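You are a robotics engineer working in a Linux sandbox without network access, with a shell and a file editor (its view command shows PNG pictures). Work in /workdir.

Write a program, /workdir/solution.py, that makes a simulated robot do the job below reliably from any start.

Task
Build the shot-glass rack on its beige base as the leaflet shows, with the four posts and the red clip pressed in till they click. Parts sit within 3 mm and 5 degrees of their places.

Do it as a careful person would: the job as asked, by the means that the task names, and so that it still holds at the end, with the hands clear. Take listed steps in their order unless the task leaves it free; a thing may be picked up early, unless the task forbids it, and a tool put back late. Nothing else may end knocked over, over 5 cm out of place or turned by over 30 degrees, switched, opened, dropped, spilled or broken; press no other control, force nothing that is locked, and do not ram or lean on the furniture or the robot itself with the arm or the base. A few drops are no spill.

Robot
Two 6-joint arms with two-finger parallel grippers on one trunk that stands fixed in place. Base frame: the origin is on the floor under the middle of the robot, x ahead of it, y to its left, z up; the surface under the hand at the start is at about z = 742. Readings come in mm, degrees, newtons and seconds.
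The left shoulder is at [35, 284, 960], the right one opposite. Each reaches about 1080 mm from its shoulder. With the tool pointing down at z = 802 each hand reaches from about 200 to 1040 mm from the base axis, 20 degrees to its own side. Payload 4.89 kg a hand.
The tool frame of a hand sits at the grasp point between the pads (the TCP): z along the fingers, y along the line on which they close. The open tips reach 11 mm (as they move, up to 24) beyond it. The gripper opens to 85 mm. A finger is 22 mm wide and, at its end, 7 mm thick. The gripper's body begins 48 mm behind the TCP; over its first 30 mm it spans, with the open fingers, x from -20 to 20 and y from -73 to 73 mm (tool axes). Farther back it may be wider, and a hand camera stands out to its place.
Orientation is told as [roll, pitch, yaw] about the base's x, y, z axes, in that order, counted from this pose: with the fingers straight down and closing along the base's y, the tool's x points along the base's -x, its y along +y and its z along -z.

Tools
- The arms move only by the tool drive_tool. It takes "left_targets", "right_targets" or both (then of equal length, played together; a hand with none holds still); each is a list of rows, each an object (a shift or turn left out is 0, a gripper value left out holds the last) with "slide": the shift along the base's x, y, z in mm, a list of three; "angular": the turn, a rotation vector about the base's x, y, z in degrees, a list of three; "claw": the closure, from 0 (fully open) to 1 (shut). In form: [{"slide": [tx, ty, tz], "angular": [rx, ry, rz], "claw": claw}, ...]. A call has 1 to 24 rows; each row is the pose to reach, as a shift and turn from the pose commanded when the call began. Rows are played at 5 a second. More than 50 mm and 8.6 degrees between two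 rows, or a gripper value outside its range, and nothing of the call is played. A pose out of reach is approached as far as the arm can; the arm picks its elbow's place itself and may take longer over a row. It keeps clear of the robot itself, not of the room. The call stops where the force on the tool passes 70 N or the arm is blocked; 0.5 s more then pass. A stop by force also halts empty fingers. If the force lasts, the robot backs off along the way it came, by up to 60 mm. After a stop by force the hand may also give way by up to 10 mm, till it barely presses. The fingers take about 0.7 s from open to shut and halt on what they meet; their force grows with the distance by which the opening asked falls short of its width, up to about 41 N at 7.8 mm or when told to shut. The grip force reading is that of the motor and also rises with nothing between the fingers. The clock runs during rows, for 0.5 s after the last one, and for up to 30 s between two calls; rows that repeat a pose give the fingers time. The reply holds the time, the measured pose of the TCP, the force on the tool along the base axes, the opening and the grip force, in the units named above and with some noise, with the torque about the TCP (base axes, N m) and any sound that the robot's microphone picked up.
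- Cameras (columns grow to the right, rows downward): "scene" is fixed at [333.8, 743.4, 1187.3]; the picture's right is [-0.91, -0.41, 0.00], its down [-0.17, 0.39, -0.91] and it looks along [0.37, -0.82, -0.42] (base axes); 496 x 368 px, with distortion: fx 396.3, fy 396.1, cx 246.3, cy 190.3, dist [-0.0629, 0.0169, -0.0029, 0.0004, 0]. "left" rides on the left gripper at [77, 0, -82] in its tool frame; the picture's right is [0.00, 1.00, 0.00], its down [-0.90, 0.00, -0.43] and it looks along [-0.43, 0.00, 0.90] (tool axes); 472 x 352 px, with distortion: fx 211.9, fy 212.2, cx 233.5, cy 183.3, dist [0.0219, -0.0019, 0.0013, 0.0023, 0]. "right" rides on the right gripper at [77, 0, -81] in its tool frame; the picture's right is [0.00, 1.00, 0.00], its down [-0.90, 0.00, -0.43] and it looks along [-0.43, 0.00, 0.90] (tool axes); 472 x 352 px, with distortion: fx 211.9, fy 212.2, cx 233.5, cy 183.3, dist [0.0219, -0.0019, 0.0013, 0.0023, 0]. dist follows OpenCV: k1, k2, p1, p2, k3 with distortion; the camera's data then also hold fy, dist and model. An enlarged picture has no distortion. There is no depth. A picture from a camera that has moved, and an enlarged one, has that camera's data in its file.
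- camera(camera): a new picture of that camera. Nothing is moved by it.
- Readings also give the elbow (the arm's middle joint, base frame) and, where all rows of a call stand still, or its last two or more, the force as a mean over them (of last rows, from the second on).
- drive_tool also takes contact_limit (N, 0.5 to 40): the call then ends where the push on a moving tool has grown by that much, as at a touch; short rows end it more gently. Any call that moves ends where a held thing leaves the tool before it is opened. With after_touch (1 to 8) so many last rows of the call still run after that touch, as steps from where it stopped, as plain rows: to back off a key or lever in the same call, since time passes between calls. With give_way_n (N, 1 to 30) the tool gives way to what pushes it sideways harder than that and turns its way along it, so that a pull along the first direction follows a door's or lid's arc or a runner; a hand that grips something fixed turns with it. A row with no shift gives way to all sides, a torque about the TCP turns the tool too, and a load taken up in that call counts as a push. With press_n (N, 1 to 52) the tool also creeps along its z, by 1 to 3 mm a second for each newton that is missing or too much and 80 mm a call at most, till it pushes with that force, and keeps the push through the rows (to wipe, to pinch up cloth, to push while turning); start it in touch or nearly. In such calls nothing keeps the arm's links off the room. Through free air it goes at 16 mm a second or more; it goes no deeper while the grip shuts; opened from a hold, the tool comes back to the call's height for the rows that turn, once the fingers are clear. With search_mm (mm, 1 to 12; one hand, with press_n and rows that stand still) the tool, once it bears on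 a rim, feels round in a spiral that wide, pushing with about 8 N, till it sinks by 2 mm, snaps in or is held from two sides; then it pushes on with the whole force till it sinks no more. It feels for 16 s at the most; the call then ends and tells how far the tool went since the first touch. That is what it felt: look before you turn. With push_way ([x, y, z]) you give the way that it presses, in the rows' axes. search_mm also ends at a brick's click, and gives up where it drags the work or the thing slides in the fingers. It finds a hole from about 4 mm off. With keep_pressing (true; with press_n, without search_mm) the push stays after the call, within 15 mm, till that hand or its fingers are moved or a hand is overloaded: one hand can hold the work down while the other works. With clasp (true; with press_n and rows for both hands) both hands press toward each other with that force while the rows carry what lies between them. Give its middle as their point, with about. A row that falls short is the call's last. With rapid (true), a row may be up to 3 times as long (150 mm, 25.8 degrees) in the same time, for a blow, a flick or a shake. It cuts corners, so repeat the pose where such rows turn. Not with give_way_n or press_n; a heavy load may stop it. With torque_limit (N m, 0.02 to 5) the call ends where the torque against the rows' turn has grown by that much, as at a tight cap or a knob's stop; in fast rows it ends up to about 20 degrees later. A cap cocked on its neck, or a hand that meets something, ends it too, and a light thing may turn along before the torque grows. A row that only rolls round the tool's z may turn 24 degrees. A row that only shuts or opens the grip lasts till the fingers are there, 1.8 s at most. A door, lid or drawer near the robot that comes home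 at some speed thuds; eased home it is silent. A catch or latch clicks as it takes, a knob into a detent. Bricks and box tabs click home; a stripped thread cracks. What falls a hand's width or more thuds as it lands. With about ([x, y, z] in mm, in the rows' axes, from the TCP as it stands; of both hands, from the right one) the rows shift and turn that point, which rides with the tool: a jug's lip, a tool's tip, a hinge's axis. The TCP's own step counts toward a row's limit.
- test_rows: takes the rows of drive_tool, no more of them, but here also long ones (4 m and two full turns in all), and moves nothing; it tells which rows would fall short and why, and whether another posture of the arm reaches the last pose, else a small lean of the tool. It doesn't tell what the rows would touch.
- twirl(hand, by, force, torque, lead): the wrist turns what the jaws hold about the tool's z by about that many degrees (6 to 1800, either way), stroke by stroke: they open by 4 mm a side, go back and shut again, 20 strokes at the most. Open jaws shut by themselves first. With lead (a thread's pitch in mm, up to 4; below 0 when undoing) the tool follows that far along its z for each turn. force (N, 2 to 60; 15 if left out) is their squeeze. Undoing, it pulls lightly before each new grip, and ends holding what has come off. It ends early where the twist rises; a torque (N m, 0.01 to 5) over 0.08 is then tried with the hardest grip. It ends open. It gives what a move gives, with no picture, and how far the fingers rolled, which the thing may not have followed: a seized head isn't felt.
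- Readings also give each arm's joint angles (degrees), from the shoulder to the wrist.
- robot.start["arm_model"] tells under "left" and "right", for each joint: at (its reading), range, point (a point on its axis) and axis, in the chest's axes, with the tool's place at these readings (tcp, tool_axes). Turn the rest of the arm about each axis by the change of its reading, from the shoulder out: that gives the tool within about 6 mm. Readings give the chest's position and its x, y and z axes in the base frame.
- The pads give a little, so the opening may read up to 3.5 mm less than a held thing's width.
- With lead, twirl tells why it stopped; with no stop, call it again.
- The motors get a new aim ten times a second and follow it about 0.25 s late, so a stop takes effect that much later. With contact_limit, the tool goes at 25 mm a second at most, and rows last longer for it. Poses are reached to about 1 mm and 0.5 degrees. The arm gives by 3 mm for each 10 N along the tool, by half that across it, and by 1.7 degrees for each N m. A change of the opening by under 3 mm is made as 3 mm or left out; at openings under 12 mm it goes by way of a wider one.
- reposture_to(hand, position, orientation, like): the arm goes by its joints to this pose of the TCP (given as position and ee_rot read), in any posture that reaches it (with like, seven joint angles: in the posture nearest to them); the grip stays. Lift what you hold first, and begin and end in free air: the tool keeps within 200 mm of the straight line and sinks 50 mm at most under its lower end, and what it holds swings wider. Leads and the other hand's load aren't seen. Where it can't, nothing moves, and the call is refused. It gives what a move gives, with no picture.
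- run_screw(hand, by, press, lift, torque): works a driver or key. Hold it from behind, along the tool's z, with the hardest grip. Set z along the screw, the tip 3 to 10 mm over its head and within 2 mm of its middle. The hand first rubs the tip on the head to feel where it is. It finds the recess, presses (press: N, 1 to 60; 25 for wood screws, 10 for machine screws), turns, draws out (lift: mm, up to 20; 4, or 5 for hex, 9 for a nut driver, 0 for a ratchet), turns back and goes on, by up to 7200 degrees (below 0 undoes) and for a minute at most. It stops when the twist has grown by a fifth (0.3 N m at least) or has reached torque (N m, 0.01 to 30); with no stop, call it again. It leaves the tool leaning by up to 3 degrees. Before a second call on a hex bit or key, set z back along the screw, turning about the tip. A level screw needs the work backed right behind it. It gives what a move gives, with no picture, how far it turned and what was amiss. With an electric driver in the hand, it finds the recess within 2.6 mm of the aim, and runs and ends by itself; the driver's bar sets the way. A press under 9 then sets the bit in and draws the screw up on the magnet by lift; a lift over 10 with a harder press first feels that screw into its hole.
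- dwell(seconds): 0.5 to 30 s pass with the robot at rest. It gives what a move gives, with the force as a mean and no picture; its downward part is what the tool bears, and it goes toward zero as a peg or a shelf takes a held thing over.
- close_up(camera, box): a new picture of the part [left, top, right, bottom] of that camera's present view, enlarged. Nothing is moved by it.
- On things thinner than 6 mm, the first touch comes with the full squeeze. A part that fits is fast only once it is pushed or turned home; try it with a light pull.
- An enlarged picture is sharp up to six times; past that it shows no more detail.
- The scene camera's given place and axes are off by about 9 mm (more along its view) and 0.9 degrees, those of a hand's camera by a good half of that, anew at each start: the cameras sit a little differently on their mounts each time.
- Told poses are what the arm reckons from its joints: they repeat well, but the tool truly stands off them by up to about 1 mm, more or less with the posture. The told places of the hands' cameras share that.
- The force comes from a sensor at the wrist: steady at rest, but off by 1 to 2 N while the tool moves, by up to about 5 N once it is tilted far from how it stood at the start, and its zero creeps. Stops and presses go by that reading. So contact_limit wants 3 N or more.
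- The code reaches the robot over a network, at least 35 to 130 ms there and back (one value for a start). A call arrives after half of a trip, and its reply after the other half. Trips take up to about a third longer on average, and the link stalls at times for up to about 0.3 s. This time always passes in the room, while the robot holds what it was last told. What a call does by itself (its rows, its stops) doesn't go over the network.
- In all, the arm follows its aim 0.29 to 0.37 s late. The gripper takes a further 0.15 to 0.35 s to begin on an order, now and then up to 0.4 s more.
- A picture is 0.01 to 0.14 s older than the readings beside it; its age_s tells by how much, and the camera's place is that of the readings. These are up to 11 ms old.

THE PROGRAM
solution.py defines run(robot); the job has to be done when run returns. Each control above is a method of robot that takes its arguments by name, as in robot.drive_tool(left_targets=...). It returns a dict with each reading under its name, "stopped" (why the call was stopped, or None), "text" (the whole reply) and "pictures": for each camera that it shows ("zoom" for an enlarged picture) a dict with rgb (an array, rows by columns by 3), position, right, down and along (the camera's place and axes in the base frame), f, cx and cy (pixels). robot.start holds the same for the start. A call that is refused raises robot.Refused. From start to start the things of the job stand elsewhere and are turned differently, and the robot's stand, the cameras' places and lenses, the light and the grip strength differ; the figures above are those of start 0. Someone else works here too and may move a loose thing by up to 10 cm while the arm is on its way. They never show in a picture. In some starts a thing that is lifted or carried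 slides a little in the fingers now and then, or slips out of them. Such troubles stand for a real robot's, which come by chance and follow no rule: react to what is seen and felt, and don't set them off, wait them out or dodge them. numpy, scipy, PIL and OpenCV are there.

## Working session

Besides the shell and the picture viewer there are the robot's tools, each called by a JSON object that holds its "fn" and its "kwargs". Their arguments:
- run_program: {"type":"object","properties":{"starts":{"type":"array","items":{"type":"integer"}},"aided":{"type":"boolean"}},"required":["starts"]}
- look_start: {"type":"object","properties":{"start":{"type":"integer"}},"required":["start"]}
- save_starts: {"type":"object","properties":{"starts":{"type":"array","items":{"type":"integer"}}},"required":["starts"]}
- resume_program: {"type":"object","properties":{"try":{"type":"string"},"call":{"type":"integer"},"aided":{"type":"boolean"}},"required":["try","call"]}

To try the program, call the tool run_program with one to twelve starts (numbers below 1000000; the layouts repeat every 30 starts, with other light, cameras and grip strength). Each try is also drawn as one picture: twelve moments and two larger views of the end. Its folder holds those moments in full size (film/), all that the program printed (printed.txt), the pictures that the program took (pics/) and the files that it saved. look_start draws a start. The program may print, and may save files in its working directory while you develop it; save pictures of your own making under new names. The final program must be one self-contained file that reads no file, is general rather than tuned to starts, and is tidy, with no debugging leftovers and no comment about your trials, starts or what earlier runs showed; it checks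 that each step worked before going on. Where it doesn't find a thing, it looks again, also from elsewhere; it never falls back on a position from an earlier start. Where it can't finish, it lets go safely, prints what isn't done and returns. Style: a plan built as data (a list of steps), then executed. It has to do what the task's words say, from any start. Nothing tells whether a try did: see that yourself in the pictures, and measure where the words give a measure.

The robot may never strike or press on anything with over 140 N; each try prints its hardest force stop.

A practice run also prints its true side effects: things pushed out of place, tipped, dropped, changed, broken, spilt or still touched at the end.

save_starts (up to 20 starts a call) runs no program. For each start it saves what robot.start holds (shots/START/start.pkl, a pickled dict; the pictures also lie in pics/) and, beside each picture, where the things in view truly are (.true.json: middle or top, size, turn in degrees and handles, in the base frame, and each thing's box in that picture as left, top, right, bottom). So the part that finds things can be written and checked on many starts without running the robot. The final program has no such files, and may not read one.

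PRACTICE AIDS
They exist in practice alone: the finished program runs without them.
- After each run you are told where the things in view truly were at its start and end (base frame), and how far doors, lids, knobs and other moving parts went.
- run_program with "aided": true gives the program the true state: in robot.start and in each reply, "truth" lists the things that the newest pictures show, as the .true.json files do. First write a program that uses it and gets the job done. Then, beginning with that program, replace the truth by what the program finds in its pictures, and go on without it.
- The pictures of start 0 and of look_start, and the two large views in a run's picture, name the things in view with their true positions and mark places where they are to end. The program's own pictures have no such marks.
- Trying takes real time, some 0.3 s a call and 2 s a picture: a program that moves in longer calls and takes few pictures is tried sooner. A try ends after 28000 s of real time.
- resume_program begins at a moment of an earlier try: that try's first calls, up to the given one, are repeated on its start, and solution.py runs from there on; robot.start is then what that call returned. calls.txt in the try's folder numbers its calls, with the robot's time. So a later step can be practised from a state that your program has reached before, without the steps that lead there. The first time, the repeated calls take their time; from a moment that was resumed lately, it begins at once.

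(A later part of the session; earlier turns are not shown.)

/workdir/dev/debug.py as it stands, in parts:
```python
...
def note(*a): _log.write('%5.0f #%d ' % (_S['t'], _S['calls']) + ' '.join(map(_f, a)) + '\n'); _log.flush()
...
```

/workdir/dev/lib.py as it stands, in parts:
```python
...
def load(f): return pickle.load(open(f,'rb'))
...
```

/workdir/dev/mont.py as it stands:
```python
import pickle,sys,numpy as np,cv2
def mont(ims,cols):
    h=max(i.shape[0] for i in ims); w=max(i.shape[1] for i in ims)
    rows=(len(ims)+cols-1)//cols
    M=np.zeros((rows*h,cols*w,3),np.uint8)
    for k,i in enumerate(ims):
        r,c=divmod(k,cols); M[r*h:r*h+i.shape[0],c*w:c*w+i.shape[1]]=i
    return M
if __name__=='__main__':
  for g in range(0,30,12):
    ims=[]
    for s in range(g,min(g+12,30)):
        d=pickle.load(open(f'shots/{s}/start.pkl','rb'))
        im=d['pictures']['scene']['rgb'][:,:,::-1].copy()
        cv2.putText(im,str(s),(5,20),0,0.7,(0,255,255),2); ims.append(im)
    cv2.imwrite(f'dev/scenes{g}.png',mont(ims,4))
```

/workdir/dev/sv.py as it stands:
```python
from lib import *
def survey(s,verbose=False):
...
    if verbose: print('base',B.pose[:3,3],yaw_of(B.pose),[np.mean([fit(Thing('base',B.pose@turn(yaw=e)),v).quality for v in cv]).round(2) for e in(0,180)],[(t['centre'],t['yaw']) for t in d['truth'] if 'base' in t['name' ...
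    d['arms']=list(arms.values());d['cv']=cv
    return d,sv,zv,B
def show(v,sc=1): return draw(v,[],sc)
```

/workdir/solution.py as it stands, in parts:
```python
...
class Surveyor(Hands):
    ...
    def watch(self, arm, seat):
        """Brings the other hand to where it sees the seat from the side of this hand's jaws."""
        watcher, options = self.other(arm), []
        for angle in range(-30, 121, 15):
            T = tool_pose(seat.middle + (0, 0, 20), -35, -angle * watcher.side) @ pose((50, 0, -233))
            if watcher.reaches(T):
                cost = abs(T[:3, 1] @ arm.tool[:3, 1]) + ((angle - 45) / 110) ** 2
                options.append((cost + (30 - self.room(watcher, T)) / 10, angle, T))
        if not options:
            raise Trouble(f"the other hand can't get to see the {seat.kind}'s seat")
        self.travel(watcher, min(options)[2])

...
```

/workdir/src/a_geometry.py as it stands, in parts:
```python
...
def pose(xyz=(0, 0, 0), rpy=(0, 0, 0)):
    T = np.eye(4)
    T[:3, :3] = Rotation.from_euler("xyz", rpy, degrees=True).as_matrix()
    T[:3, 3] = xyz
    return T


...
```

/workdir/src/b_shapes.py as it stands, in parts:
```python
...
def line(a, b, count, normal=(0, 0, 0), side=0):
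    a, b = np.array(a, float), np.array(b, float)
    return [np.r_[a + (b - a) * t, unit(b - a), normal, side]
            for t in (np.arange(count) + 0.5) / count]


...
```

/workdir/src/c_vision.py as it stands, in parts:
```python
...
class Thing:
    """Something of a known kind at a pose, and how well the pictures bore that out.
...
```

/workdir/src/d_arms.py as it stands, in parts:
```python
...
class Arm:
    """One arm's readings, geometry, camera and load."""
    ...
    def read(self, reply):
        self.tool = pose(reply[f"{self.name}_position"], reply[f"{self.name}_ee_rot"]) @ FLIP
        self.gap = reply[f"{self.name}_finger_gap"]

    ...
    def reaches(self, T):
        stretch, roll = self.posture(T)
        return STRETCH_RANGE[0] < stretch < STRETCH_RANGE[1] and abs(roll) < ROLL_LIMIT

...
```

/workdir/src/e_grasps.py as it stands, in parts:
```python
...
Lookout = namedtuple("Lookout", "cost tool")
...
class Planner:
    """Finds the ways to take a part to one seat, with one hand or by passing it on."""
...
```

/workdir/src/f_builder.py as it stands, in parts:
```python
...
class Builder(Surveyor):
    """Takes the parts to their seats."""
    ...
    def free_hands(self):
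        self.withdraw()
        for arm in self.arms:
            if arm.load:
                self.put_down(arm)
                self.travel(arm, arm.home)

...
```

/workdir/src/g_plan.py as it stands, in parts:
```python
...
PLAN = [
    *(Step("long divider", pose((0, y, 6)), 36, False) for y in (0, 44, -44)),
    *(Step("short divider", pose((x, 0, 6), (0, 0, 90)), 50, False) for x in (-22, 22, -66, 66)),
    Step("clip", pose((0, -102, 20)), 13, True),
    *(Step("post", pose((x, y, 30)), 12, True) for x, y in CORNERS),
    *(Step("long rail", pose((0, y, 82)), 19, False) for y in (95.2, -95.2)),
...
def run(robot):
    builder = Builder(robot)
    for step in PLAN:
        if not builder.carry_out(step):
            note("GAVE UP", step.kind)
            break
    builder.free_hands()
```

```bash
cd /workdir && cat src/f_builder.py src/g_plan.py dev/debug.py dev/t9.py dev/t4.py dev/lib.py
```

```text
# ---------------------------------------------------------------- keeping track

TABLE_HEIGHT = 741.5
WORK_AREA = (330, -620), (1000, 660)
STATIONS = [((540, 390), (540, -130)), ((790, 390), (790, -130)),
            ((790, 130), (790, -390)), ((540, 130), (540, -390))]
STATION_SHIFTS = [(0, 0), (-90, 80), (-50, -80)]


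class Surveyor(Hands):
    """Keeps track of the rack and of the loose things, and moves the hands among them."""

    def __init__(self, robot):
        super().__init__(robot)
        self.table = TABLE_HEIGHT
        self.rack = None
        self.loose = []
        self.ruled_out = []
        self.shifts = itertools.cycle(STATION_SHIFTS)

    @property
    def things(self):
        return (self.rack.pieces if self.rack else []) + self.loose

    def room(self, arm, T):
        """How far the hand and its load would be from everything else at this pose."""
        other = self.other(arm)
        obstacles = [(t.shape, t.pose) for t in self.things] + other.solids(other.tool)
        return min(shape.clearance(at, *obstacle) for shape, at in arm.solids(T) for obstacle in obstacles)

    def travel(self, arm, goal):
        """Goes up, across at the lowest height that clears everything, and down to the goal."""
        for height in self.table + np.array([140, 170, 200, 250, 320]):
            start, end = (arm.within_reach(raised(T, max(0, height - T[2, 3]))) for T in (arm.tool, goal))
            if all(self.room(arm, T) > 20 for T in arm.path(start, end, 16)[:-1]):
                break
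        for T in (start, end, goal):
            if np.abs(difference(T, arm.tool)).max() > 2:
                self.move({arm: T})

    def make_way(self, arm):
        other = self.other(arm)
        self.travel(other, other.home)

    def scan(self):
        """Pictures of the whole work area from above, from other places each time."""
        views = []
        for places in np.add(STATIONS, next(self.shifts)):
            self.move({arm: arm.within_reach(tool_pose((x, y, self.table + 300)))
                       for arm, (x, y) in zip(self.arms, places)})
            for arm, (x, y) in zip(self.arms, places):
                patch = np.add((x, y, self.table), [(-135, -150, 0), (-135, 150, 0), (160, 0, 0)])
                for view in (self.view(arm), self.close_view(arm, patch)):
                    view.hands += arm.solids(arm.tool)[1:]
                    views.append(view)
        return views

    def look_around(self, arm, point):
        """Pictures of a place from three sides."""
        views = []
        self.make_way(arm)
        for yaw, pitch in ((-90, 18), (0, -25), (70, 10)):
            self.travel(arm, arm.within_reach(tool_pose(point, pitch, yaw * arm.side) @ pose((-17, 0, -200))))
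            views.append(self.view(arm))
        self.travel(arm, arm.home)
        return views

    def find_rack(self, top):
        if self.rack:
            found = best_of(map(top.confirm, [self.rack, *top.find_near(self.rack, 44, 2)]))
            if found.quality < 0.3:
                raise Trouble("the rack is not to be seen")
            self.rack = found
            return
        guesses = top.guesses(Thing("base", pose()), range(0, 360, 2), 1)
        if not guesses:
            raise Trouble("the base is not to be seen")
        views = [view for arm in self.arms for view in self.look_around(arm, guesses[0].middle)]
        self.rack = calibrate(self.arms, views, guesses[0])
        self.table = self.rack.pose[2, 3]

    def survey(self, step):
        """Finds everything anew; a part that was lost is also looked for from close by."""
        views = self.scan()
        self.find_rack(TopView(views, self.table, *WORK_AREA))
        top = TopView(views, self.table, *WORK_AREA)
        found = [top.confirm(thing) for thing in [*self.loose, *filter(None, [self.lost])]]
        self.loose = []
        self.accept(top.find("leaflet", [self.rack]))
        taken = [self.rack, *self.loose]
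        found += [thing for kind in list(KINDS)[2:] for thing in top.find(kind, taken)]
        holder = best_of(thing for thing in found if thing.kind == "post holder")
        if holder:
            found += [top.confirm(Thing("post", holder.pose @ hole)) for hole in HOLDER_HOLES]
        self.accept(found + [top.confirm(Thing(step.kind, self.rack.pose @ step.seat))])
        if self.lost:
            self.find_lost()

    def find_lost(self):
        """Looks closely at where the lost part was, for a part that lies in an unusual way."""
        kind, point = self.lost.kind, np.r_[self.lost.middle[:2], self.table + 30]
        arm = min(self.arms, key=lambda arm: norm(arm.shoulder - point))
        top = TopView(self.look_around(arm, point), self.table, point[:2] - 90, point[:2] + 90)
        for thing in [t for t in self.loose if t.kind == kind and norm(t.middle - point) < 130]:
            if fit(thing, top.views, others=[t for t in self.things if t is not thing]).quality < 0.45:
                self.loose.remove(thing)
        fallen = self.missing(kind) and top.find_fallen(kind, self.things)
        if fallen and fallen.quality > 0.35:
            self.lost = fallen
            self.loose.append(fallen)

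    def missing(self, kind):
        known = self.things + [arm.load for arm in self.arms if arm.load]
        return KINDS[kind].count - sum(thing.kind == kind for thing in known)

    def accept(self, found):
        """Takes the clearest of the things found, as far as they are missing and fit in."""
        def trust(thing):
            misses = sum(t.kind == thing.kind and norm(t.middle - thing.middle) < 8 for t in self.ruled_out)
            return thing.quality * 0.6 ** misses

        for thing in sorted(found, key=trust, reverse=True):
            if self.missing(thing.kind) and thing.quality > 0.2 and not any(map(thing.overlaps, self.things)):
                self.loose.append(thing)

    def rack_views(self, arm, part):
        """Both hands' views of a part at the rack, which is found anew and ties them together."""
        own, side = (self.close_view(eye, part.corners(50)) for eye in (arm, self.other(arm)))
        rack = fit(self.rack, [own], others=[part])
        seen = fit(rack, [side], NEARLY, [part])
        if min(rack.quality, seen.quality) < 0.4:
            raise Trouble("the rack is not where it was")
        self.rack = rack
        side.shift = rack.pose @ inv(seen.pose)
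        return [own, side]

    def measure_load(self, arm, views):
        """Finds how the load sits in the jaws."""
        seen = search(arm.held, views, IN_JAWS, self.rack.pieces, arm.tool[:3, :3], SLIDES, 0.55)
        if seen.quality < 0.3:
            raise Trouble(f"the {seen.kind} is not to be seen in the jaws")
        arm.load = seen.moved(inv(arm.tool))


# ---------------------------------------------------------------- handling parts

HOVER = 14
SEATED = 2.5
ATTEMPTS = 8


class Builder(Surveyor):
    """Takes the parts to their seats."""

    def pick(self, thing, hold):
        arm = hold.arm
        self.make_way(arm)
        self.travel(arm, backed(hold.part @ hold.tool, LOOK_BACK))
        self.set_jaws(arm, hold.opening)
        self.loose.remove(thing)
        self.lost = thing
        view = self.close_view(arm, thing.corners(30 if thing.shape.radius > 50 else 15))
        heading = turn(yaw=np.degrees(np.arctan2(arm.tool[1, 0], arm.tool[0, 0])))[:3, :3]
        part = search(Thing(thing.kind, hold.part), [view], ON_TABLE, self.things, heading, SHIFTS, 0.4)
        if part.quality < 0.3:
            self.ruled_out.append(thing)
            raise Trouble(f"the {thing.kind} is not where it was")
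        self.take(arm, part, hold.grasp, hold.tool)
        self.lost = None
        self.move({arm: raised(arm.tool, LOOK_BACK)})

    def take(self, arm, part, grasp, approach):
        """Goes in along the fingers and grips."""
        goal = part.pose @ approach
        self.move({arm: backed(goal, 45)})
        if self.feel(arm, goal) > 3:
            raise Trouble(f"the fingers met something on their way to the {part.kind}")
        miss = apply(inv(arm.tool), goal[:3, 3]) * (1, 0, 1)
        self.set_jaws(arm, 0)
        if not max(1, grasp.width - 4) < arm.gap < grasp.width + 2:
            raise Trouble(f"the jaws did not close on the {part.kind}")
        arm.load, arm.grasp = Thing(part.kind, pose(miss) @ inv(grasp.pose)), grasp

    def let_go(self, arm, distance):
        arm.load = None
        self.set_jaws(arm, arm.gap + 12)
        self.move({arm: backed(arm.tool, distance)})

    def prop_up(self, thing):
        """Pushes a leaning divider's foot toward what it leans on, so that its top stands proud."""
        foot, top = sorted(apply(thing.pose, [(0, 0, 0), (0, 0, 50)]), key=lambda end: end[2])
        way, run = unit((top - foot) * (1, 1, 0)), norm((top - foot)[:2])
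        tips = np.r_[(foot - 15.5 * way)[:2], max(foot[2] - 4, self.table + 1.5)]
        heading = np.degrees(np.arctan2(way[1], way[0]))
        tools = [backed(tool_pose(tips, 0, heading + half), fingertip(0)) for half in (0, 180)]
        arm, tool = min(itertools.product(self.arms, tools), key=lambda option: strain(*option))
        self.make_way(arm)
        self.set_jaws(arm, 0)
        self.travel(arm, raised(tool, 55))
        if self.feel(arm, tool) < 3:
            self.feel(arm, pose((run - 9) * way) @ arm.tool, stride=2)
            self.move({arm: pose(-3 * way) @ arm.tool})
        self.move({arm: raised(arm.tool, LOOK_BACK)})
        self.loose.remove(thing)
        self.lost = thing
        self.find_lost()

    def put_down(self, arm):
        """Sets the load down on the nearest free patch of the table."""
        lowest = min(apply(T, shape.skin)[:, 2].min() for shape, T in arm.solids(arm.home))
        places = itertools.product(range(400, 801, 40), arm.side * np.arange(-100, 501, 40))
        tools = [raised(tool_pose((x, y, arm.home[2, 3])), self.table - lowest) for x, y in places]
        self.make_way(arm)
        tool = min(tools, key=lambda T: strain(arm, T) - self.room(arm, T))
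        self.travel(arm, raised(tool, 30))
        self.feel(arm, raised(tool, -10), 4)
        self.lost = arm.held
        self.let_go(arm, LOOK_BACK)

    def hand_over(self, step):
        giver, taker = step.giver, step.taker
        self.make_way(giver)
        self.travel(giver, step.offered)
        self.set_jaws(taker, step.taking.opening)
        self.move({taker: backed(step.taken, 110)})
        self.measure_load(giver, [self.close_view(arm, giver.held.corners(25)) for arm in self.arms])
        part = giver.held.pose @ step.giving.pose @ inv(step.offered) @ step.taken @ inv(step.taking.pose)
        self.take(taker, Thing(giver.load.kind, part), step.taking, step.taking.pose)
        self.let_go(giver, 80)

    def line_up(self, arm, seat, height):
        """Brings the load over its seat, by sight; gives the tool's pose for the seated part."""
        for _ in range(4):
            self.measure_load(arm, self.rack_views(arm, arm.held))
            goal = self.rack.pose @ seat @ inv(arm.load.pose)
            miss = np.abs(difference(raised(goal, height), arm.tool))
            if miss[:3].max() < 4 and miss[3:].max() < 2:
                break
            self.move({arm: raised(goal, height)})
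        return goal

    def insert(self, arm, seat, step):
        """Lowers the load into its seat, easing it past what it catches on."""
        for tries_left in (2, 1, 0):
            goal = self.line_up(arm, seat, step.depth + HOVER)
            self.move({arm: raised(goal, step.depth + 4)})
            self.feel(arm, raised(goal, -2), 6)
            note('left', difference(goal, arm.tool))
            if arm.tool[2, 3] - goal[2, 3] > SEATED:
                self.press(arm, 5, sway=1.5, rows=18)
                note('swayed', difference(goal, arm.tool))
            if arm.tool[2, 3] - goal[2, 3] < (SEATED if tries_left else step.depth / 2):
                return
            self.move({arm: raised(goal, step.depth + HOVER)})
        raise Trouble(f"the {step.kind} does not go into its seat")

    def press_home(self, arm, part):
        """Presses on top of the part with the shut fingertips, until it clicks."""
        tool = arm.tool.copy()
        tool[:3, 3] = apply(part.pose, (0, 0, part.shape.high[2])) - fingertip(0) * tool[:3, 2]
        self.set_jaws(arm, 0)
        self.move({arm: raised(tool, 10)})
        self.feel(arm, raised(tool, -4))
        for force in (30, 52, 52):
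            if not self.clicked:
                self.press(arm, force)
        note('clicked', self.clicked, difference(tool, arm.tool))
        self.move({arm: raised(tool, 50)})

    def seated_part(self, arm, seat, kind):
        """The part as it is seen at its seat, and how far its ends are from their places."""
        views = self.rack_views(arm, Thing(kind, self.rack.pose @ seat))
        wanted = Thing(kind, self.rack.pose @ seat)
        axes = (wanted.pose @ FLIP)[:3, :3]
        seen = search(wanted, views, IN_JAWS, self.rack.pieces, axes, SLIDES_UP, 0.5)
        if seen.quality < 0.35:
            raise Trouble(f"the {kind} is not to be seen in its seat")
        note('seated', seen.quality, norm(seen.ends - wanted.ends, axis=1).max(), difference(inv(wanted.pose) @ seen.pose, np.eye(4)))
        return seen, norm(seen.ends - wanted.ends, axis=1).max()

    def place(self, route, step):
        """Puts the load into its seat; tells whether it is home."""
        arm, seat = route.place.arm, inv(self.rack.pose) @ route.place.part
        self.make_way(arm)
        self.travel(arm, raised(route.place.part @ inv(arm.load.pose), step.depth + HOVER))
        self.move({self.other(arm): route.lookout})
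        self.insert(arm, seat, step)
        self.lost = arm.held
        self.let_go(arm, 50)
        part, miss = self.seated_part(arm, seat, step.kind)
        if step.clicks and miss < 6:
            self.press_home(arm, part)
        if self.clicked if step.clicks else miss < SEATED:
            return True
        self.lost = part
        self.loose.append(part)
        return False

    def choose_route(self, step):
        """The best way to get a part to its seat; one that has gone astray is taken first."""
        seat = Thing(step.kind, self.rack.pose @ step.seat)
        planner = Planner(self.arms, seat, self.rack, self.loose, self.table)
        for arm in self.arms:
            if arm.load:
                return planner.onward(arm, arm.grasp)
        parts = [thing for thing in self.loose if thing.kind == step.kind]
        astray = [thing for thing in parts if thing is self.lost or thing.clearance(seat) < 2]
        return cheapest(map(planner.route, astray or parts))

    def fit_part(self, step):
        route = self.choose_route(step)
        if self.lost in self.loose and self.lost.leans and not (route and route.cost < 15):
            self.prop_up(self.lost)
            return False
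        if not route:
            raise Trouble(f"no {step.kind} is found that the hands can take to its seat")
        if route.pick:
            self.pick(route.thing, route.pick)
        for passing_step in route.passings:
            self.hand_over(passing_step)
        return self.place(route, step)

    def withdraw(self):
        """Takes the hands home; an empty one first lets go of whatever it may touch."""
        for arm in self.arms:
            if not arm.load and self.room(arm, arm.tool) < 25:
                self.let_go(arm, 50)
        for arm in sorted(self.arms, key=lambda arm: -arm.tool[2, 3]):
            self.travel(arm, arm.home)
            if not arm.load:
                self.set_jaws(arm, 85)

    def free_hands(self):
        self.withdraw()
        for arm in self.arms:
            if arm.load:
                self.put_down(arm)
                self.travel(arm, arm.home)

    def carry_out(self, step):
        """Tries a step until it is done, looking at everything anew after each trouble."""
        upset, self.clicked, done = not self.rack, False, False
        for attempt in range(ATTEMPTS):
            try:
                if upset:
                    self.free_hands() if attempt % 3 == 0 else self.withdraw()
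                    self.survey(step)
                upset = False
                done = self.fit_part(step)
            except (Trouble, self.robot.Refused) as trouble:
                note("TROUBLE", trouble)
                upset = True
            if done or step.clicks and self.clicked:
                self.rack.riders += (Thing(step.kind, step.seat),)
                self.lost = None
                return True
        return False


# ---------------------------------------------------------------- the plan

# The seat is in the base's frame; depth is how far the part slides into it.
Step = namedtuple("Step", "kind seat depth clicks")
PLAN = [
    *(Step("long divider", pose((0, y, 6)), 36, False) for y in (0, 44, -44)),
    *(Step("short divider", pose((x, 0, 6), (0, 0, 90)), 50, False) for x in (-22, 22, -66, 66)),
    Step("clip", pose((0, -102, 20)), 13, True),
    *(Step("post", pose((x, y, 30)), 12, True) for x, y in CORNERS),
    *(Step("long rail", pose((0, y, 82)), 19, False) for y in (95.2, -95.2)),
    *(Step("short rail", pose((x, 0, 82), (0, 0, 90)), 19, False) for x in (117.4, -117.4)),
]


def run(robot):
    builder = Builder(robot)
    for step in PLAN:
        if not builder.carry_out(step):
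            note("GAVE UP", step.kind)
            break
    builder.free_hands()


# ================= DEBUG (dev only)
import pickle, sys, traceback, time, os
np.set_printoptions(precision=1, suppress=True, linewidth=200)
_log = open('log.txt', 'w'); _S = dict(t=0, n=0, pics=[], depth=0, truth={}, calls=0)
def _f(x): return '%.2f' % x if isinstance(x, (float, np.floating)) else str(x)
def note(*a): _log.write('%5.0f #%d ' % (_S['t'], _S['calls']) + ' '.join(map(_f, a)) + '\n'); _log.flush()
def _draw(view, things, others=(), sc=1.5):
    im = cv2.resize(np.clip(255*(view.image.clip(0)/255)**.8, 0, 255).astype(np.uint8)[:, :, ::-1], None, fx=sc, fy=sc, interpolation=cv2.INTER_CUBIC)
    for t in things:
        m = Edges([view], t, others, 2.5)
        if not m.enough: continue
        for p, s in zip(view.project(m.points)[0], m.nearest(0)[1]):
            cv2.circle(im, tuple(np.round(((p+.5)*sc-.5)*16).astype(int)), 16, (0, int(255*s), int(255*(1-s))), -1, cv2.LINE_AA, 4)
    return im
def _pack(view): return dict(pic=view.pic, hand=view.arm.name, gap=view.gap0, err=view.arm.mount_error, shift=view.shift, other=view.other0)
_fit = fit; _search = search
def fit(thing, views, freedom=ON_TABLE, others=(), axes=np.eye(3)):
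    return _rec(_fit(thing, views, freedom, others, axes), thing, views, freedom, others, axes)
def search(thing, views, freedom, others, axes, *a):
    return _rec(_search(thing, views, freedom, others, axes, *a), thing, views, freedom, others, axes)
def _rec(r, thing, views, freedom, others, axes):
    names = [f.name for f in traceback.extract_stack()][:-2] + ['']
    if not {'confirm', 'calibrate', 'sight_base', 'survey', 'search', 'find_fallen'} & set(names):
        _S['n'] += 1; os.makedirs('fits', exist_ok=True)
        d = np.r_[(r.middle - thing.middle) @ axes, difference(r.pose, thing.pose)[3:] @ axes]
        note('  fit%03d' % _S['n'], names[-2], thing.kind, 'q', r.quality, d)
        if thing.kind != 'base' or r.quality < .5:
            im = np.hstack([cv2.resize(_draw(v, [r], others), (708, 528)) for v in views[:2]]); cv2.putText(im, '%s %.2f' % (names[-2], r.quality), (60, 16), 0, .6, (0, 255, 255))
            cv2.imwrite('fits/%03d.jpg' % _S['n'], im)
            pickle.dump(dict(views=[_pack(v) for v in views], kind=thing.kind, pose=thing.pose, out=r.pose, freedom=freedom, axes=axes,
                         others=[(t.kind, t.pose) for t in others], who=names[-2], riders=[(t.kind, t.pose) for t in thing.riders]), open('fits/%03d.pkl' % _S['n'], 'wb'))
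    return r
_vi = View.__init__
def _view_init(self, picture, arm, other):
    _vi(self, picture, arm, other); self.pic = picture; self.gap0 = arm.gap; self.other0 = (other.gap, other.tool)
View.__init__ = _view_init
_scan = Builder.scan
def _scan2(self):
    _S['truth'] = {}; views = _scan(self); _S['views'] = views; return views
Builder.scan = _scan2
_la = Builder.look_around
def _la2(self, arm, point):
    if self.rack: _S['truth'] = {}
    _S['point'] = point; _S['around'] = _la(self, arm, point); return _S['around']
Builder.look_around = _la2
_pr = Planner.route
def _route(self, thing):
    r = _pr(self, thing)
    if not r or r.cost > 4:
        sl = lambda h: np.degrees(np.arccos(np.clip(-(h.part @ h.tool)[2, 2], -1, 1)))
        note('  route', thing.kind, thing.middle, thing.quality, r and '%.1f %s%.0f w%d open%d %s %s%.0f' % (r.cost, r.pick.arm.name, sl(r.pick), r.pick.grasp.width, r.pick.opening, '>' * len(r.passings), r.place.arm.name, sl(r.place)))
    return r
Planner.route = _route
class _Robot:
    def __init__(s, r): s.r = r; s.start = r.start; s.Refused = r.Refused
    def __getattr__(s, k):
        def call(**a):
            r = getattr(s.r, k)(**a); _S['calls'] += 1; _S['t'] = r.get('t', _S['t'])
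            for t in r.get('truth') or []: _S['truth'][t['name'], tuple(t['centre'])] = t
            if k == 'drive_tool':
                extra = [l for l in r['text'].split('\n') if not l.startswith(('t:', 'left_', 'right_', 'chest', 'left joints', 'right joints'))]
                opts = {n: v for n, v in a.items() if 'targets' not in n and n != 'push_way'}
                h = 'left' if 'left_targets' in a else 'right'; rows = a[h + '_targets']
                if extra or opts or 'claw' in rows[0] and rows[0]['claw'] == 1:
                    note('   ', h[0].upper(), opts, 'claw' in rows[0] and rows[0]['claw'] or '', 'gap', r[h + '_finger_gap'], 'F', r[h + '_force'], 'z', r[h + '_position'][2], ' | '.join(extra).replace('the force on the tool changed by as much as was asked; the commanded pose now lies on the row\'s line, as far along as the tool got', 'touch'))
            return r
        return call
def _wrap(name):
    f = getattr(Builder, name)
    def g(self, *a, **k):
        note(name, *[getattr(x, 'kind', None) or getattr(x, 'name', None) or '' for x in a])
        try: r = f(self, *a, **k)
        except Trouble as e: raise
        if name == 'find_lost':
            note('lost', self.lost.kind, self.lost in self.loose, self.lost.middle, self.lost.quality, self.lost.pose[2, :3], [(t['centre'], t.get('tilt'), t['yaw']) for t in _S['truth'].values() if norm(np.array(t['centre']) - self.lost.middle) < 45])
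            _S['fl'] = _S.get('fl', -1) + 1
            pickle.dump(dict(views=[_pack(v) for v in _S['around']], truth=list(_S['truth'].values()), start=_S['start'], table=self.table, point=_S['point'], lost=(self.lost.kind, self.lost.pose), known=[(t.kind, t.pose) for t in self.things if t is not self.lost]), open('lost%d.pkl' % _S['fl'], 'wb'))
        if name == 'survey':
            note('base', self.rack.pose[:3, 3], self.rack.quality, ' '.join('%s%s %.0f (%.0f %.0f);' % (t.kind[0], t.kind.split()[-1][:3], 100 * t.quality, *t.middle[:2]) for t in sorted(self.loose, key=lambda t: t.kind)))
            _S['sv'] = _S.get('sv', -1) + 1
            pickle.dump(dict(views=[_pack(v) for v in _S['views']], truth=list(_S['truth'].values()), start=_S['start'], seated=[(t.kind, t.pose) for t in self.rack.riders], known=[(t.kind, t.pose) for t in self.things]), open('scan%d.pkl' % _S['sv'], 'wb'))
        return r
    setattr(Builder, name, g)
for _n in ('survey', 'pick', 'hand_over', 'place', 'prop_up', 'put_down', 'find_lost'): _wrap(_n)
_run = run
def run(robot):
    _S['start'] = dict(robot.start); t0 = time.time()
    try: _run(_Robot(robot))
    except Exception: note(traceback.format_exc()); print(traceback.format_exc()[-600:])
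    note('end; real', time.time() - t0, 'cpu', time.process_time())
from sv import *
from multiprocessing import Pool
def desc(r):
    if not r: return '--'
    sl=lambda h:np.degrees(np.arccos(np.clip(-(h.part@h.tool)[2,2],-1,1)))
    e=r.pick.grasp.entries[int(np.argmin([np.abs(a-r.pick.tool).sum()+abs(r.pick.grasp.width+e.play-r.pick.opening) for a,e in zip(r.pick.grasp.approaches,r.pick.grasp.entries)]))]
    return '%.1f:%s%.0f%s%s%.0f'%(r.cost,r.pick.arm.name[0].upper(),sl(r.pick),'>'*len(r.passings),r.place.arm.name[0].upper(),sl(r.place))+('(w%d p%d s%d l%d)'%(r.pick.grasp.width,*e[1:]) if e.cost or r.pick.grasp.cost else '')
def one(s):
    st=load(f'shots/{s}/start.pkl');arms=[Arm(n,st) for n in('left','right')]
    K=[Thing(k,T) for k,T in load(f'dev/known{s}.pkl')];B=K.pop(0);t0=time.time();line=[];B.riders=[]
    for step in PLAN:
        P=Planner(arms,Thing(step.kind,B.pose@step.seat),B,K,B.pose[2,3])
        r=cheapest(P.route(t) for t in K if t.kind==step.kind)
        if not r or r.cost>3.5: line.append(step.kind[:7]+' '+desc(r))
        if r: K.remove(r.thing)
        B.riders.append(Thing(step.kind,step.seat))
    return f'{s} {time.time()-t0:.0f}s '+' '.join(line)
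with Pool(2) as p: print('\n'.join(p.map(one,list(map(int,sys.argv[1:])))))
from sv import *
from multiprocessing import Pool
def one(s):
    t0=time.time();d,sv,zv,B=survey(s);out=[]
    b=Builder(types.SimpleNamespace(start=d['start'])); b.rack=B; b.table=B.pose[2,3]; b.scan=lambda:sv+zv; b.survey(PLAN[0]); known=b.things
    out.append(f'{s} {round(time.time()-t0)}s base {b.rack.quality:.2f} '+'; '.join(k[:7]+' '+' '.join('%.0f'%(100*t.quality) for t in b.loose if t.kind==k) for k in list(KINDS)[1:]))
    pickle.dump([(t.kind,t.pose) for t in known],open(f'dev/known{s}.pkl','wb'))
    for t in d['truth']:
        e=min(norm(x.middle-t['centre']) for x in known)
        if e>3.5 and 'base' not in t['name']: out.append(f"   miss {t['name']} {t['centre']} {e:.1f}")
    return '\n'.join(out)
with Pool(2) as p: print('\n'.join(p.map(one,list(map(int,sys.argv[1:])))))
import os; os.environ['OMP_NUM_THREADS']=os.environ['OPENBLAS_NUM_THREADS']='1'
import sys,pickle,time,types,glob; sys.path.insert(0,'/workdir/dev')
for f in sorted(glob.glob('/workdir/src/[a-y]_*.py')): exec(compile(open(f).read(),f,'exec'))
from mont import mont
np.set_printoptions(precision=2,suppress=True,linewidth=160)
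def load(f): return pickle.load(open(f,'rb'))
def fake_arm(start,hand,gap=85):
    a=types.SimpleNamespace(gap=gap,name=hand,mount_error=np.eye(4));p=start['pictures'][hand]
    tool=pose(start[hand+'_position'],start[hand+'_ee_rot'])@turn(0,180)
    a.mount=inv(tool)@told_pose(p);a.white=white_of(p);return a
def draw(view,things,sc=1.5,others=(),win=.8):
    im=cv2.resize(np.clip(255*(view.image.clip(0)/255)**.8,0,255).astype(np.uint8)[:,:,::-1],None,fx=sc,fy=sc,interpolation=cv2.INTER_CUBIC)
    for t in things:
        m=Edges([view],t,others,2.5)
        if not m.enough: continue
        for p,s in zip(view.project(m.points)[0],m.nearest(0)[1]):
            cv2.circle(im,tuple(np.round(((p+.5)*sc-.5)*16).astype(int)),14,(0,int(255*s),int(255*(1-s))),-1,cv2.LINE_AA,4)
    return im
def yaw_of(T): return np.degrees(np.arctan2(T[1,0],T[0,0]))
def unpack(v,start):
    a=fake_arm(start,v['hand'],v['gap']);a.mount_error=v['err']
    w=View(v['pic'],a,types.SimpleNamespace(gap=v['other'][0],tool=v['other'][1]));w.shift=v['shift'];return w
def run_dir(tag): return sorted(glob.glob(f'/workdir/runs/{tag}*'))[-1]
def get_fit(tag,n):
    r=run_dir(tag);d=load(f'{r}/fits/{n:03d}.pkl');st=load(f'{r}/scan0.pkl')['start']
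    d['V']=[unpack(v,st) for v in d['views']];d['O']=[Thing(*o) for o in d['others']];d['T']=Thing(d['kind'],d['pose'],1,[Thing(*o) for o in d.get('riders',[])]);return d
def get_scan(tag,n):
    d=load(f'{run_dir(tag)}/scan{n}.pkl');d['V']=[unpack(v,d['start']) for v in d['views']];d['K']=[Thing(*o) for o in d['known']];return d
def note(*a): pass
```

```bash
cd /workdir && time python3 dev/t9.py 0 1 2 3 4 5 6 7 8 9
```

```text
multiprocessing.pool.RemoteTraceback: 
"""
Traceback (most recent call last):
  File "/workdir/dev/t9.py", line 12, in one
    P=Planner(arms,Thing(step.kind,B.pose@step.seat),B,K,B.pose[2,3])
  File "/workdir/src/e_grasps.py", line 173, in __init__
    view = lookout(arms[hold.arm is arms[0]], hold.arm, tool, seat, loose)
  File "/workdir/src/e_grasps.py", line 126, in lookout
    options += [Lookout(cost, T)] * watcher.reaches(T)
               ~~~~~~~~~~~~~~~~~~~^~~~~~~~~~~~~~~~~~~~
TypeError: can't multiply sequence by non-int of type 'numpy.bool'
"""

The above exception was the direct cause of the following exception:

Traceback (most recent call last):
  File "/workdir/dev/t9.py", line 18, in <module>
    with Pool(2) as p: print('\n'.join(p.map(one,list(map(int,sys.argv[1:])))))
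                                       ~~~~~^^^^^^^^^^^^^^^^^^^^^^^^^^^^^^^^^
TypeError: can't multiply sequence by non-int of type 'numpy.bool'

real	0m0.795s
user	0m0.826s
sys	0m0.072s
```

```bash
cd /workdir && python3 - <<'E'
p='src/e_grasps.py';s=open(p).read()
s=s.replace("""        options += [Lookout(cost, T)] * watcher.reaches(T)
""","""        if watcher.reaches(T):
            options.append(Lookout(cost, T))
""")
open(p,'w').write(s)
E
time python3 dev/t9.py 0 1 2 3 4 5 6 7 8 9; cat dev/sv.py; cat shots/14/pics/*scene*.true.json | head -c 1500
```

```text
0 16s clip 4.3:R0R0(w6 p10 s0 l0) post 6.9:L0>R0 long ra 3.7:L0L0 short r 3.6:L0L0
1 16s clip 8.5:R0>L0 post 5.8:L0>R0 post 7.3:R0>L0(w20 p12 s4 l0) post 5.9:R0>L0
2 25s clip 8.5:R0>L0 post 6.3:L0>R0 post 6.4:R0>L0 post 9.1:L0>R0(w20 p12 s8 l0) post 10.6:L12>R0(w20 p12 s-8 l0) short r 3.7:L0L0 short r 3.6:L0L0
3 37s clip 4.0:L0L0(w6 p10 s0 l0) post 10.4:L0>R0(w11 p12 s0 l0) post 13.8:R0>L0(w20 p12 s-8 l0)
4 19s clip 8.5:L0>R0 post 6.4:L0>R0 post 6.9:L0>R15 long ra 57.3:L10L0(w22 p11 s4 l10)
5 15s clip 9.1:R0>L0 post 6.2:L0>R0 post 6.6:R0>L0 long ra 3.5:L0L0 short r 3.7:L0L0
6 34s clip 4.0:R0R0(w6 p10 s0 l0) post 6.4:R0>L0 post 15.8:L0>R0(w11 p12 s2 l0) long ra 3.8:L0L0 short r 7.6:L10L0(w22 p11 s-4 l-10)
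7 18s clip 8.6:R0>L0 post 6.0:L0>R0 post 6.1:R0>L0 post 6.1:R0>L0 long ra 3.7:L0L0 long ra 4.9:L10L0(w22 p11 s0 l10)
8 19s clip 11.5:R10>L0(w35 p12 s0 l-10) post 6.2:L0>R0 post 6.2:R0>L0 short r 3.8:L0L0
9 16s clip 8.8:R0>L0 post 6.0:L0>R0 post 6.4:R0>L0 post 6.1:R0>L0 long ra 3.6:L0L0 long ra 3.9:L0L0
from lib import *
def survey(s,verbose=False):
    d=load(sorted(glob.glob(f'runs/008_start{s}/survey.pkl'))[-1]);arms={h:Arm(h,d['start']) for h in('left','right')}
    V=[(tag,h,View(p,arms[h],types.SimpleNamespace(gap=85,tool=pose((0,0,3000))))) for tag,h,p,_ in d['out']];sv=[v for t,h,v in V if t=='survey'];zv=[v for t,h,v in V if t=='zoom'];cv=[v for t,h,v in V if t=='cal']
    top=TopView(sv,741.5,(400,-300),(880,300));g=top.guesses(Thing('base',pose()),range(0,360,2),1)
    B=calibrate(list(arms.values()),cv,g[0])
    if verbose: print('base',B.pose[:3,3],yaw_of(B.pose),[np.mean([fit(Thing('base',B.pose@turn(yaw=e)),v).quality for v in cv]).round(2) for e in(0,180)],[(t['centre'],t['yaw']) for t in d['truth'] if 'base' in t['name']])
    d['arms']=list(arms.values());d['cv']=cv
    return d,sv,zv,B
def show(v,sc=1): return draw(v,[],sc)
{"time_s": 0.0, "things": [{"name": "glass rack base", "centre": [551.0, 144.0, 762.0], "size": [256.0, 218.0, 42.0], "yaw": -102.0, "tilt": 0, "foot_top_z": [741.0, 783.0], "box": [194, 159, 324, 249]}, {"name": "long divider", "centre": [568.0, -71.0, 771.0], "size": [215.0, 4.0, 50.0], "yaw": -1.0, "tilt": 0, "foot_top_z": [746.0, 796.0], "box": [242, 142, 317, 169]}, {"name": "long divider", "centre": [567.0, -139.0, 771.0], "size": [215.0, 4.0, 50.0], "yaw": -1.0, "tilt": 0, "foot_top_z": [746.0, 796.0], "box": [250, 133, 321, 159]}, {"name": "long divider", "centre": [565.0, -241.0, 771.0], "size": [215.0, 4.0, 50.0], "yaw": -1.0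, "tilt": 0, "foot_top_z": [746.0, 796.0], "box": [260, 121, 326, 145]}, {"name": "short divider", "centre": [568.0, -105.0, 771.0], "size": [171.0, 4.0, 50.0], "yaw": -1.0, "tilt": 0, "foot_top_z": [746.0, 796.0], "box": [253, 138, 311, 158]}, {"name": "short divider", "centre": [566.0, -173.0, 771.0], "size": [171.0, 4.0, 50.0], "yaw": -1.0, "tilt": 0, "foot_top_z": [746.0, 796.0], "box": [260, 130, 315, 148]}, {"name": "short divider", "centre": [566.0, -207.0, 771.0], "size": [171.0, 4.0, 50.0], "yaw": -1.0, "tilt": 0, "foot_top_z": [746.0, 796.0], "box": [263, 125, 318, 147]}, {"name": "short divider", "centre": [565.0, -275.0, 771.0], "size": [171.0, 4.0, 50.0], "yaw": -1.0, "tilt": 0, "foot_top_z": [746.0, 796.0], "box": [269, 118, 321, 140]}, {"name": "long rail", "centre": [615.0, 321.0, 749.0], "size": [256.0, 22.0, 16.0], "yaw": 0.0, 
real	1m54.399s
user	3m33.605s
sys	0m0.132s
```

```bash
cd /workdir && cat > dev/t16.py <<'E'
from lib import *
import json
from multiprocessing import Pool
def one(s):
    st=load(f'shots/{s}/start.pkl');arms=[Arm(n,st) for n in('left','right')]
    T=[t for f in glob.glob(f'shots/{s}/pics/*.true.json') for t in json.load(open(f))['things']]
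    b=[t for t in T if 'base' in t['name']][0]
    P0=pose((*b['centre'][:2],741),(0,0,b['yaw']))@pose((0,3,0))
    B=Thing('base',P0);B.riders=[];line=[]
    for step in PLAN:
        P=Planner(arms,Thing(step.kind,B.pose@step.seat),B,[],741)
        c=[min([r.cost for (a,g),r in P.places.items() if a is arm],default=99) for arm in arms]
        line.append('%.0f/%.0f'%tuple(c))
        B.riders.append(Thing(step.kind,step.seat))
    return f"{s} ({b['centre'][0]:.0f},{b['centre'][1]:.0f},{b['yaw']:.0f}) "+' '.join(line)
with Pool(2) as p: print('\n'.join(p.map(one,range(30))))
E
time python3 dev/t16.py
```

```text
0 (663,-22,-83) 1/2 1/2 1/2 1/1 2/1 2/2 2/1 2/2 1/2 2/1 2/1 2/2 3/3 3/3 3/3 3/3
1 (548,-14,-90) 1/1 1/1 1/1 1/1 1/1 1/1 1/1 2/2 1/1 1/1 1/1 1/1 3/3 2/2 3/2 2/3
2 (554,102,-8) 1/2 1/2 1/1 1/2 2/2 2/2 2/2 2/2 2/2 1/2 1/2 1/1 2/3 2/3 3/3 3/3
3 (565,3,-85) 1/1 1/2 1/1 1/1 1/1 1/2 2/1 2/2 1/1 2/1 1/1 1/2 3/3 3/3 3/3 3/3
4 (593,102,17) 1/1 1/1 1/1 1/2 1/2 1/2 2/2 2/2 1/1 1/2 1/1 1/2 3/3 3/2 3/3 2/3
5 (619,-98,91) 1/1 1/1 1/1 1/1 1/1 2/1 2/2 2/2 2/1 2/1 2/1 1/1 3/3 3/3 3/3 3/3
6 (580,4,-94) 1/1 1/1 1/1 1/1 1/1 1/2 2/1 2/2 1/1 2/1 1/1 1/2 3/3 3/3 3/3 3/3
7 (574,13,-90) 1/1 1/1 1/1 1/1 1/1 1/1 1/1 2/2 1/1 1/1 1/1 1/1 3/3 2/2 3/2 2/3
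8 (573,78,-87) 1/1 1/1 1/1 1/1 1/1 1/2 1/1 2/2 1/2 2/1 1/1 1/2 3/3 2/3 3/3 2/3
9 (556,-10,-96) 1/1 2/1 1/1 1/1 1/1 1/2 2/2 2/2 1/1 2/1 1/1 1/2 3/3 3/3 3/3 3/3
10 (642,50,-88) 1/1 1/2 1/1 1/1 1/1 1/2 2/1 2/2 1/1 2/2 1/1 1/2 3/3 3/3 3/3 2/3
11 (600,83,2) 1/1 1/1 1/1 1/1 1/1 2/2 2/2 2/2 2/1 1/2 1/1 1/2 2/3 2/2 3/3 3/3
12 (551,98,-96) 1/1 2/1 1/1 1/1 1/1 1/2 1/2 2/2 1/2 1/1 1/2 1/2 3/3 3/3 3/3 2/3
13 (638,48,-91) 1/1 1/1 1/1 1/1 1/1 1/2 1/1 2/2 1/1 2/2 1/1 1/2 3/3 3/3 3/3 2/3
14 (551,144,-102) 2/2 2/2 2/2 1/2 1/2 1/2 1/2 2/3 1/2 1/2 2/1 1/2 3/3 3/3 2/3 2/3
15 (576,38,167) 1/2 1/1 1/2 2/1 2/1 2/2 2/2 1/2 1/1 1/2 1/2 1/1 2/3 2/3 3/3 3/3
16 (572,130,-97) 2/2 2/1 1/2 1/2 1/2 1/2 1/2 2/3 1/2 1/2 1/2 1/2 3/3 3/3 3/3 2/3
17 (571,157,180) 1/1 1/1 1/1 1/1 1/2 2/2 1/3 2/2 1/2 1/1 1/2 1/2 2/3 2/3 2/3 3/3
18 (596,-65,-93) 1/1 1/1 1/1 1/1 1/1 1/2 2/1 2/2 1/1 2/1 2/1 1/2 3/3 3/3 3/2 3/3
19 (527,-28,1) 1/1 1/1 1/1 1/1 1/1 2/1 2/2 2/2 2/1 1/2 1/1 1/1 2/3 3/2 3/3 3/3
20 (636,52,88) 1/1 1/1 1/1 1/1 1/1 2/2 2/2 2/2 1/2 1/1 2/2 1/1 3/3 3/3 3/3 3/3
21 (734,106,-85) 2/2 2/2 2/2 1/2 1/1 2/2 2/2 2/2 1/2 2/4 2/2 2/2 3/5 3/3 3/3 3/4
22 (636,-83,174) 1/1 1/1 1/1 2/1 2/1 2/2 2/2 2/2 1/1 2/1 1/2 2/1 3/3 3/3 3/3 3/3
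23 (512,-8,169) 1/1 1/1 1/2 2/1 2/1 2/2 2/1 2/2 1/1 1/1 1/2 1/2 3/3 2/3 3/3 3/3
24 (585,159,-89) 1/1 1/1 1/2 1/1 1/1 1/2 1/2 2/3 1/2 1/2 1/2 1/2 3/3 2/3 3/3 2/3
25 (589,100,-90) 1/1 1/1 1/1 1/1 1/1 1/2 1/1 2/2 1/2 1/2 1/1 1/2 3/3 2/2 3/3 2/3
26 (669,45,-98) 2/1 2/1 2/1 1/2 1/2 1/2 2/2 2/2 1/2 2/2 2/1 1/2 3/3 3/3 3/3 2/3
27 (620,58,-87) 1/1 1/2 1/1 1/1 1/1 1/2 2/2 2/2 1/2 2/2 1/1 1/2 3/3 3/3 3/3 2/3
28 (569,67,-4) 1/1 1/1 1/1 1/1 1/1 2/2 2/2 2/2 2/1 1/2 1/1 1/1 2/3 3/2 3/3 3/3
29 (725,154,-92) 1/2 2/2 1/2 1/2 1/1 1/2 1/2 2/2 1/2 2/6 1/1 1/2 3/5 3/3 3/3 3/5
real	3m30.332s
user	6m28.286s
sys	0m0.248s
```

```bash
cd /workdir && python3 - <<'E'
p='src/g_plan.py';s=open(p).read()
i=s.index('def run(robot):')
s=s[:i]+'''def run(robot):
    builder = Builder(robot)
    undone = list(itertools.dropwhile(builder.carry_out, PLAN))
    if undone:
        print(f"Stopped because {builder.trouble}. Not fitted:", ", ".join(step.kind for step in undone))
    if not builder.finish():
        print(f"The hands are not clear, because {builder.trouble}.")
'''
open(p,'w').write(s)
p='src/f_builder.py';s=open(p).read()
s=s.replace('''                note("TROUBLE", trouble)
                upset = True
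''','''                note("TROUBLE", trouble)
                upset, self.trouble = True, trouble
''')
s=s.rstrip('\n')+'''

    def finish(self):
        """Leaves both hands empty and clear of the work; tells whether that worked."""
        for _ in range(3):
            try:
                self.free_hands()
                return True
            except (Trouble, self.robot.Refused) as trouble:
                self.trouble = trouble
        return False


'''
s=s.replace('''    """Takes the parts to their seats."""

''','''    """Takes the parts to their seats."""

    trouble = "a part does not go home"

''')
open(p,'w').write(s)
E
cat dev/build.sh dev/tr.sh; dev/build.sh dev/debug.py && python3 -c "import ast;ast.parse(open('solution.py').read())" && echo ok; free -m
```

```text
#!/bin/bash
# build.sh [extra files...]  -> solution.py
cd /workdir; cat src/[a-y]_*.py "$@" > solution.py
#!/bin/bash
# tr.sh runtag : troubles per start
for d in /workdir/runs/$1_start*; do echo "== $(basename $d) $(tail -1 $d/log.txt)"; grep -E "TROUBLE|left the tool|thud|Error|GAVE|swayed|clicked False" $d/log.txt | cut -c1-${2:-130} | head -${3:-9}; done
ok
               total        used        free      shared  buff/cache   available
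Mem:            3984         332        3491          13         390        3652
Swap:              0           0           0
```

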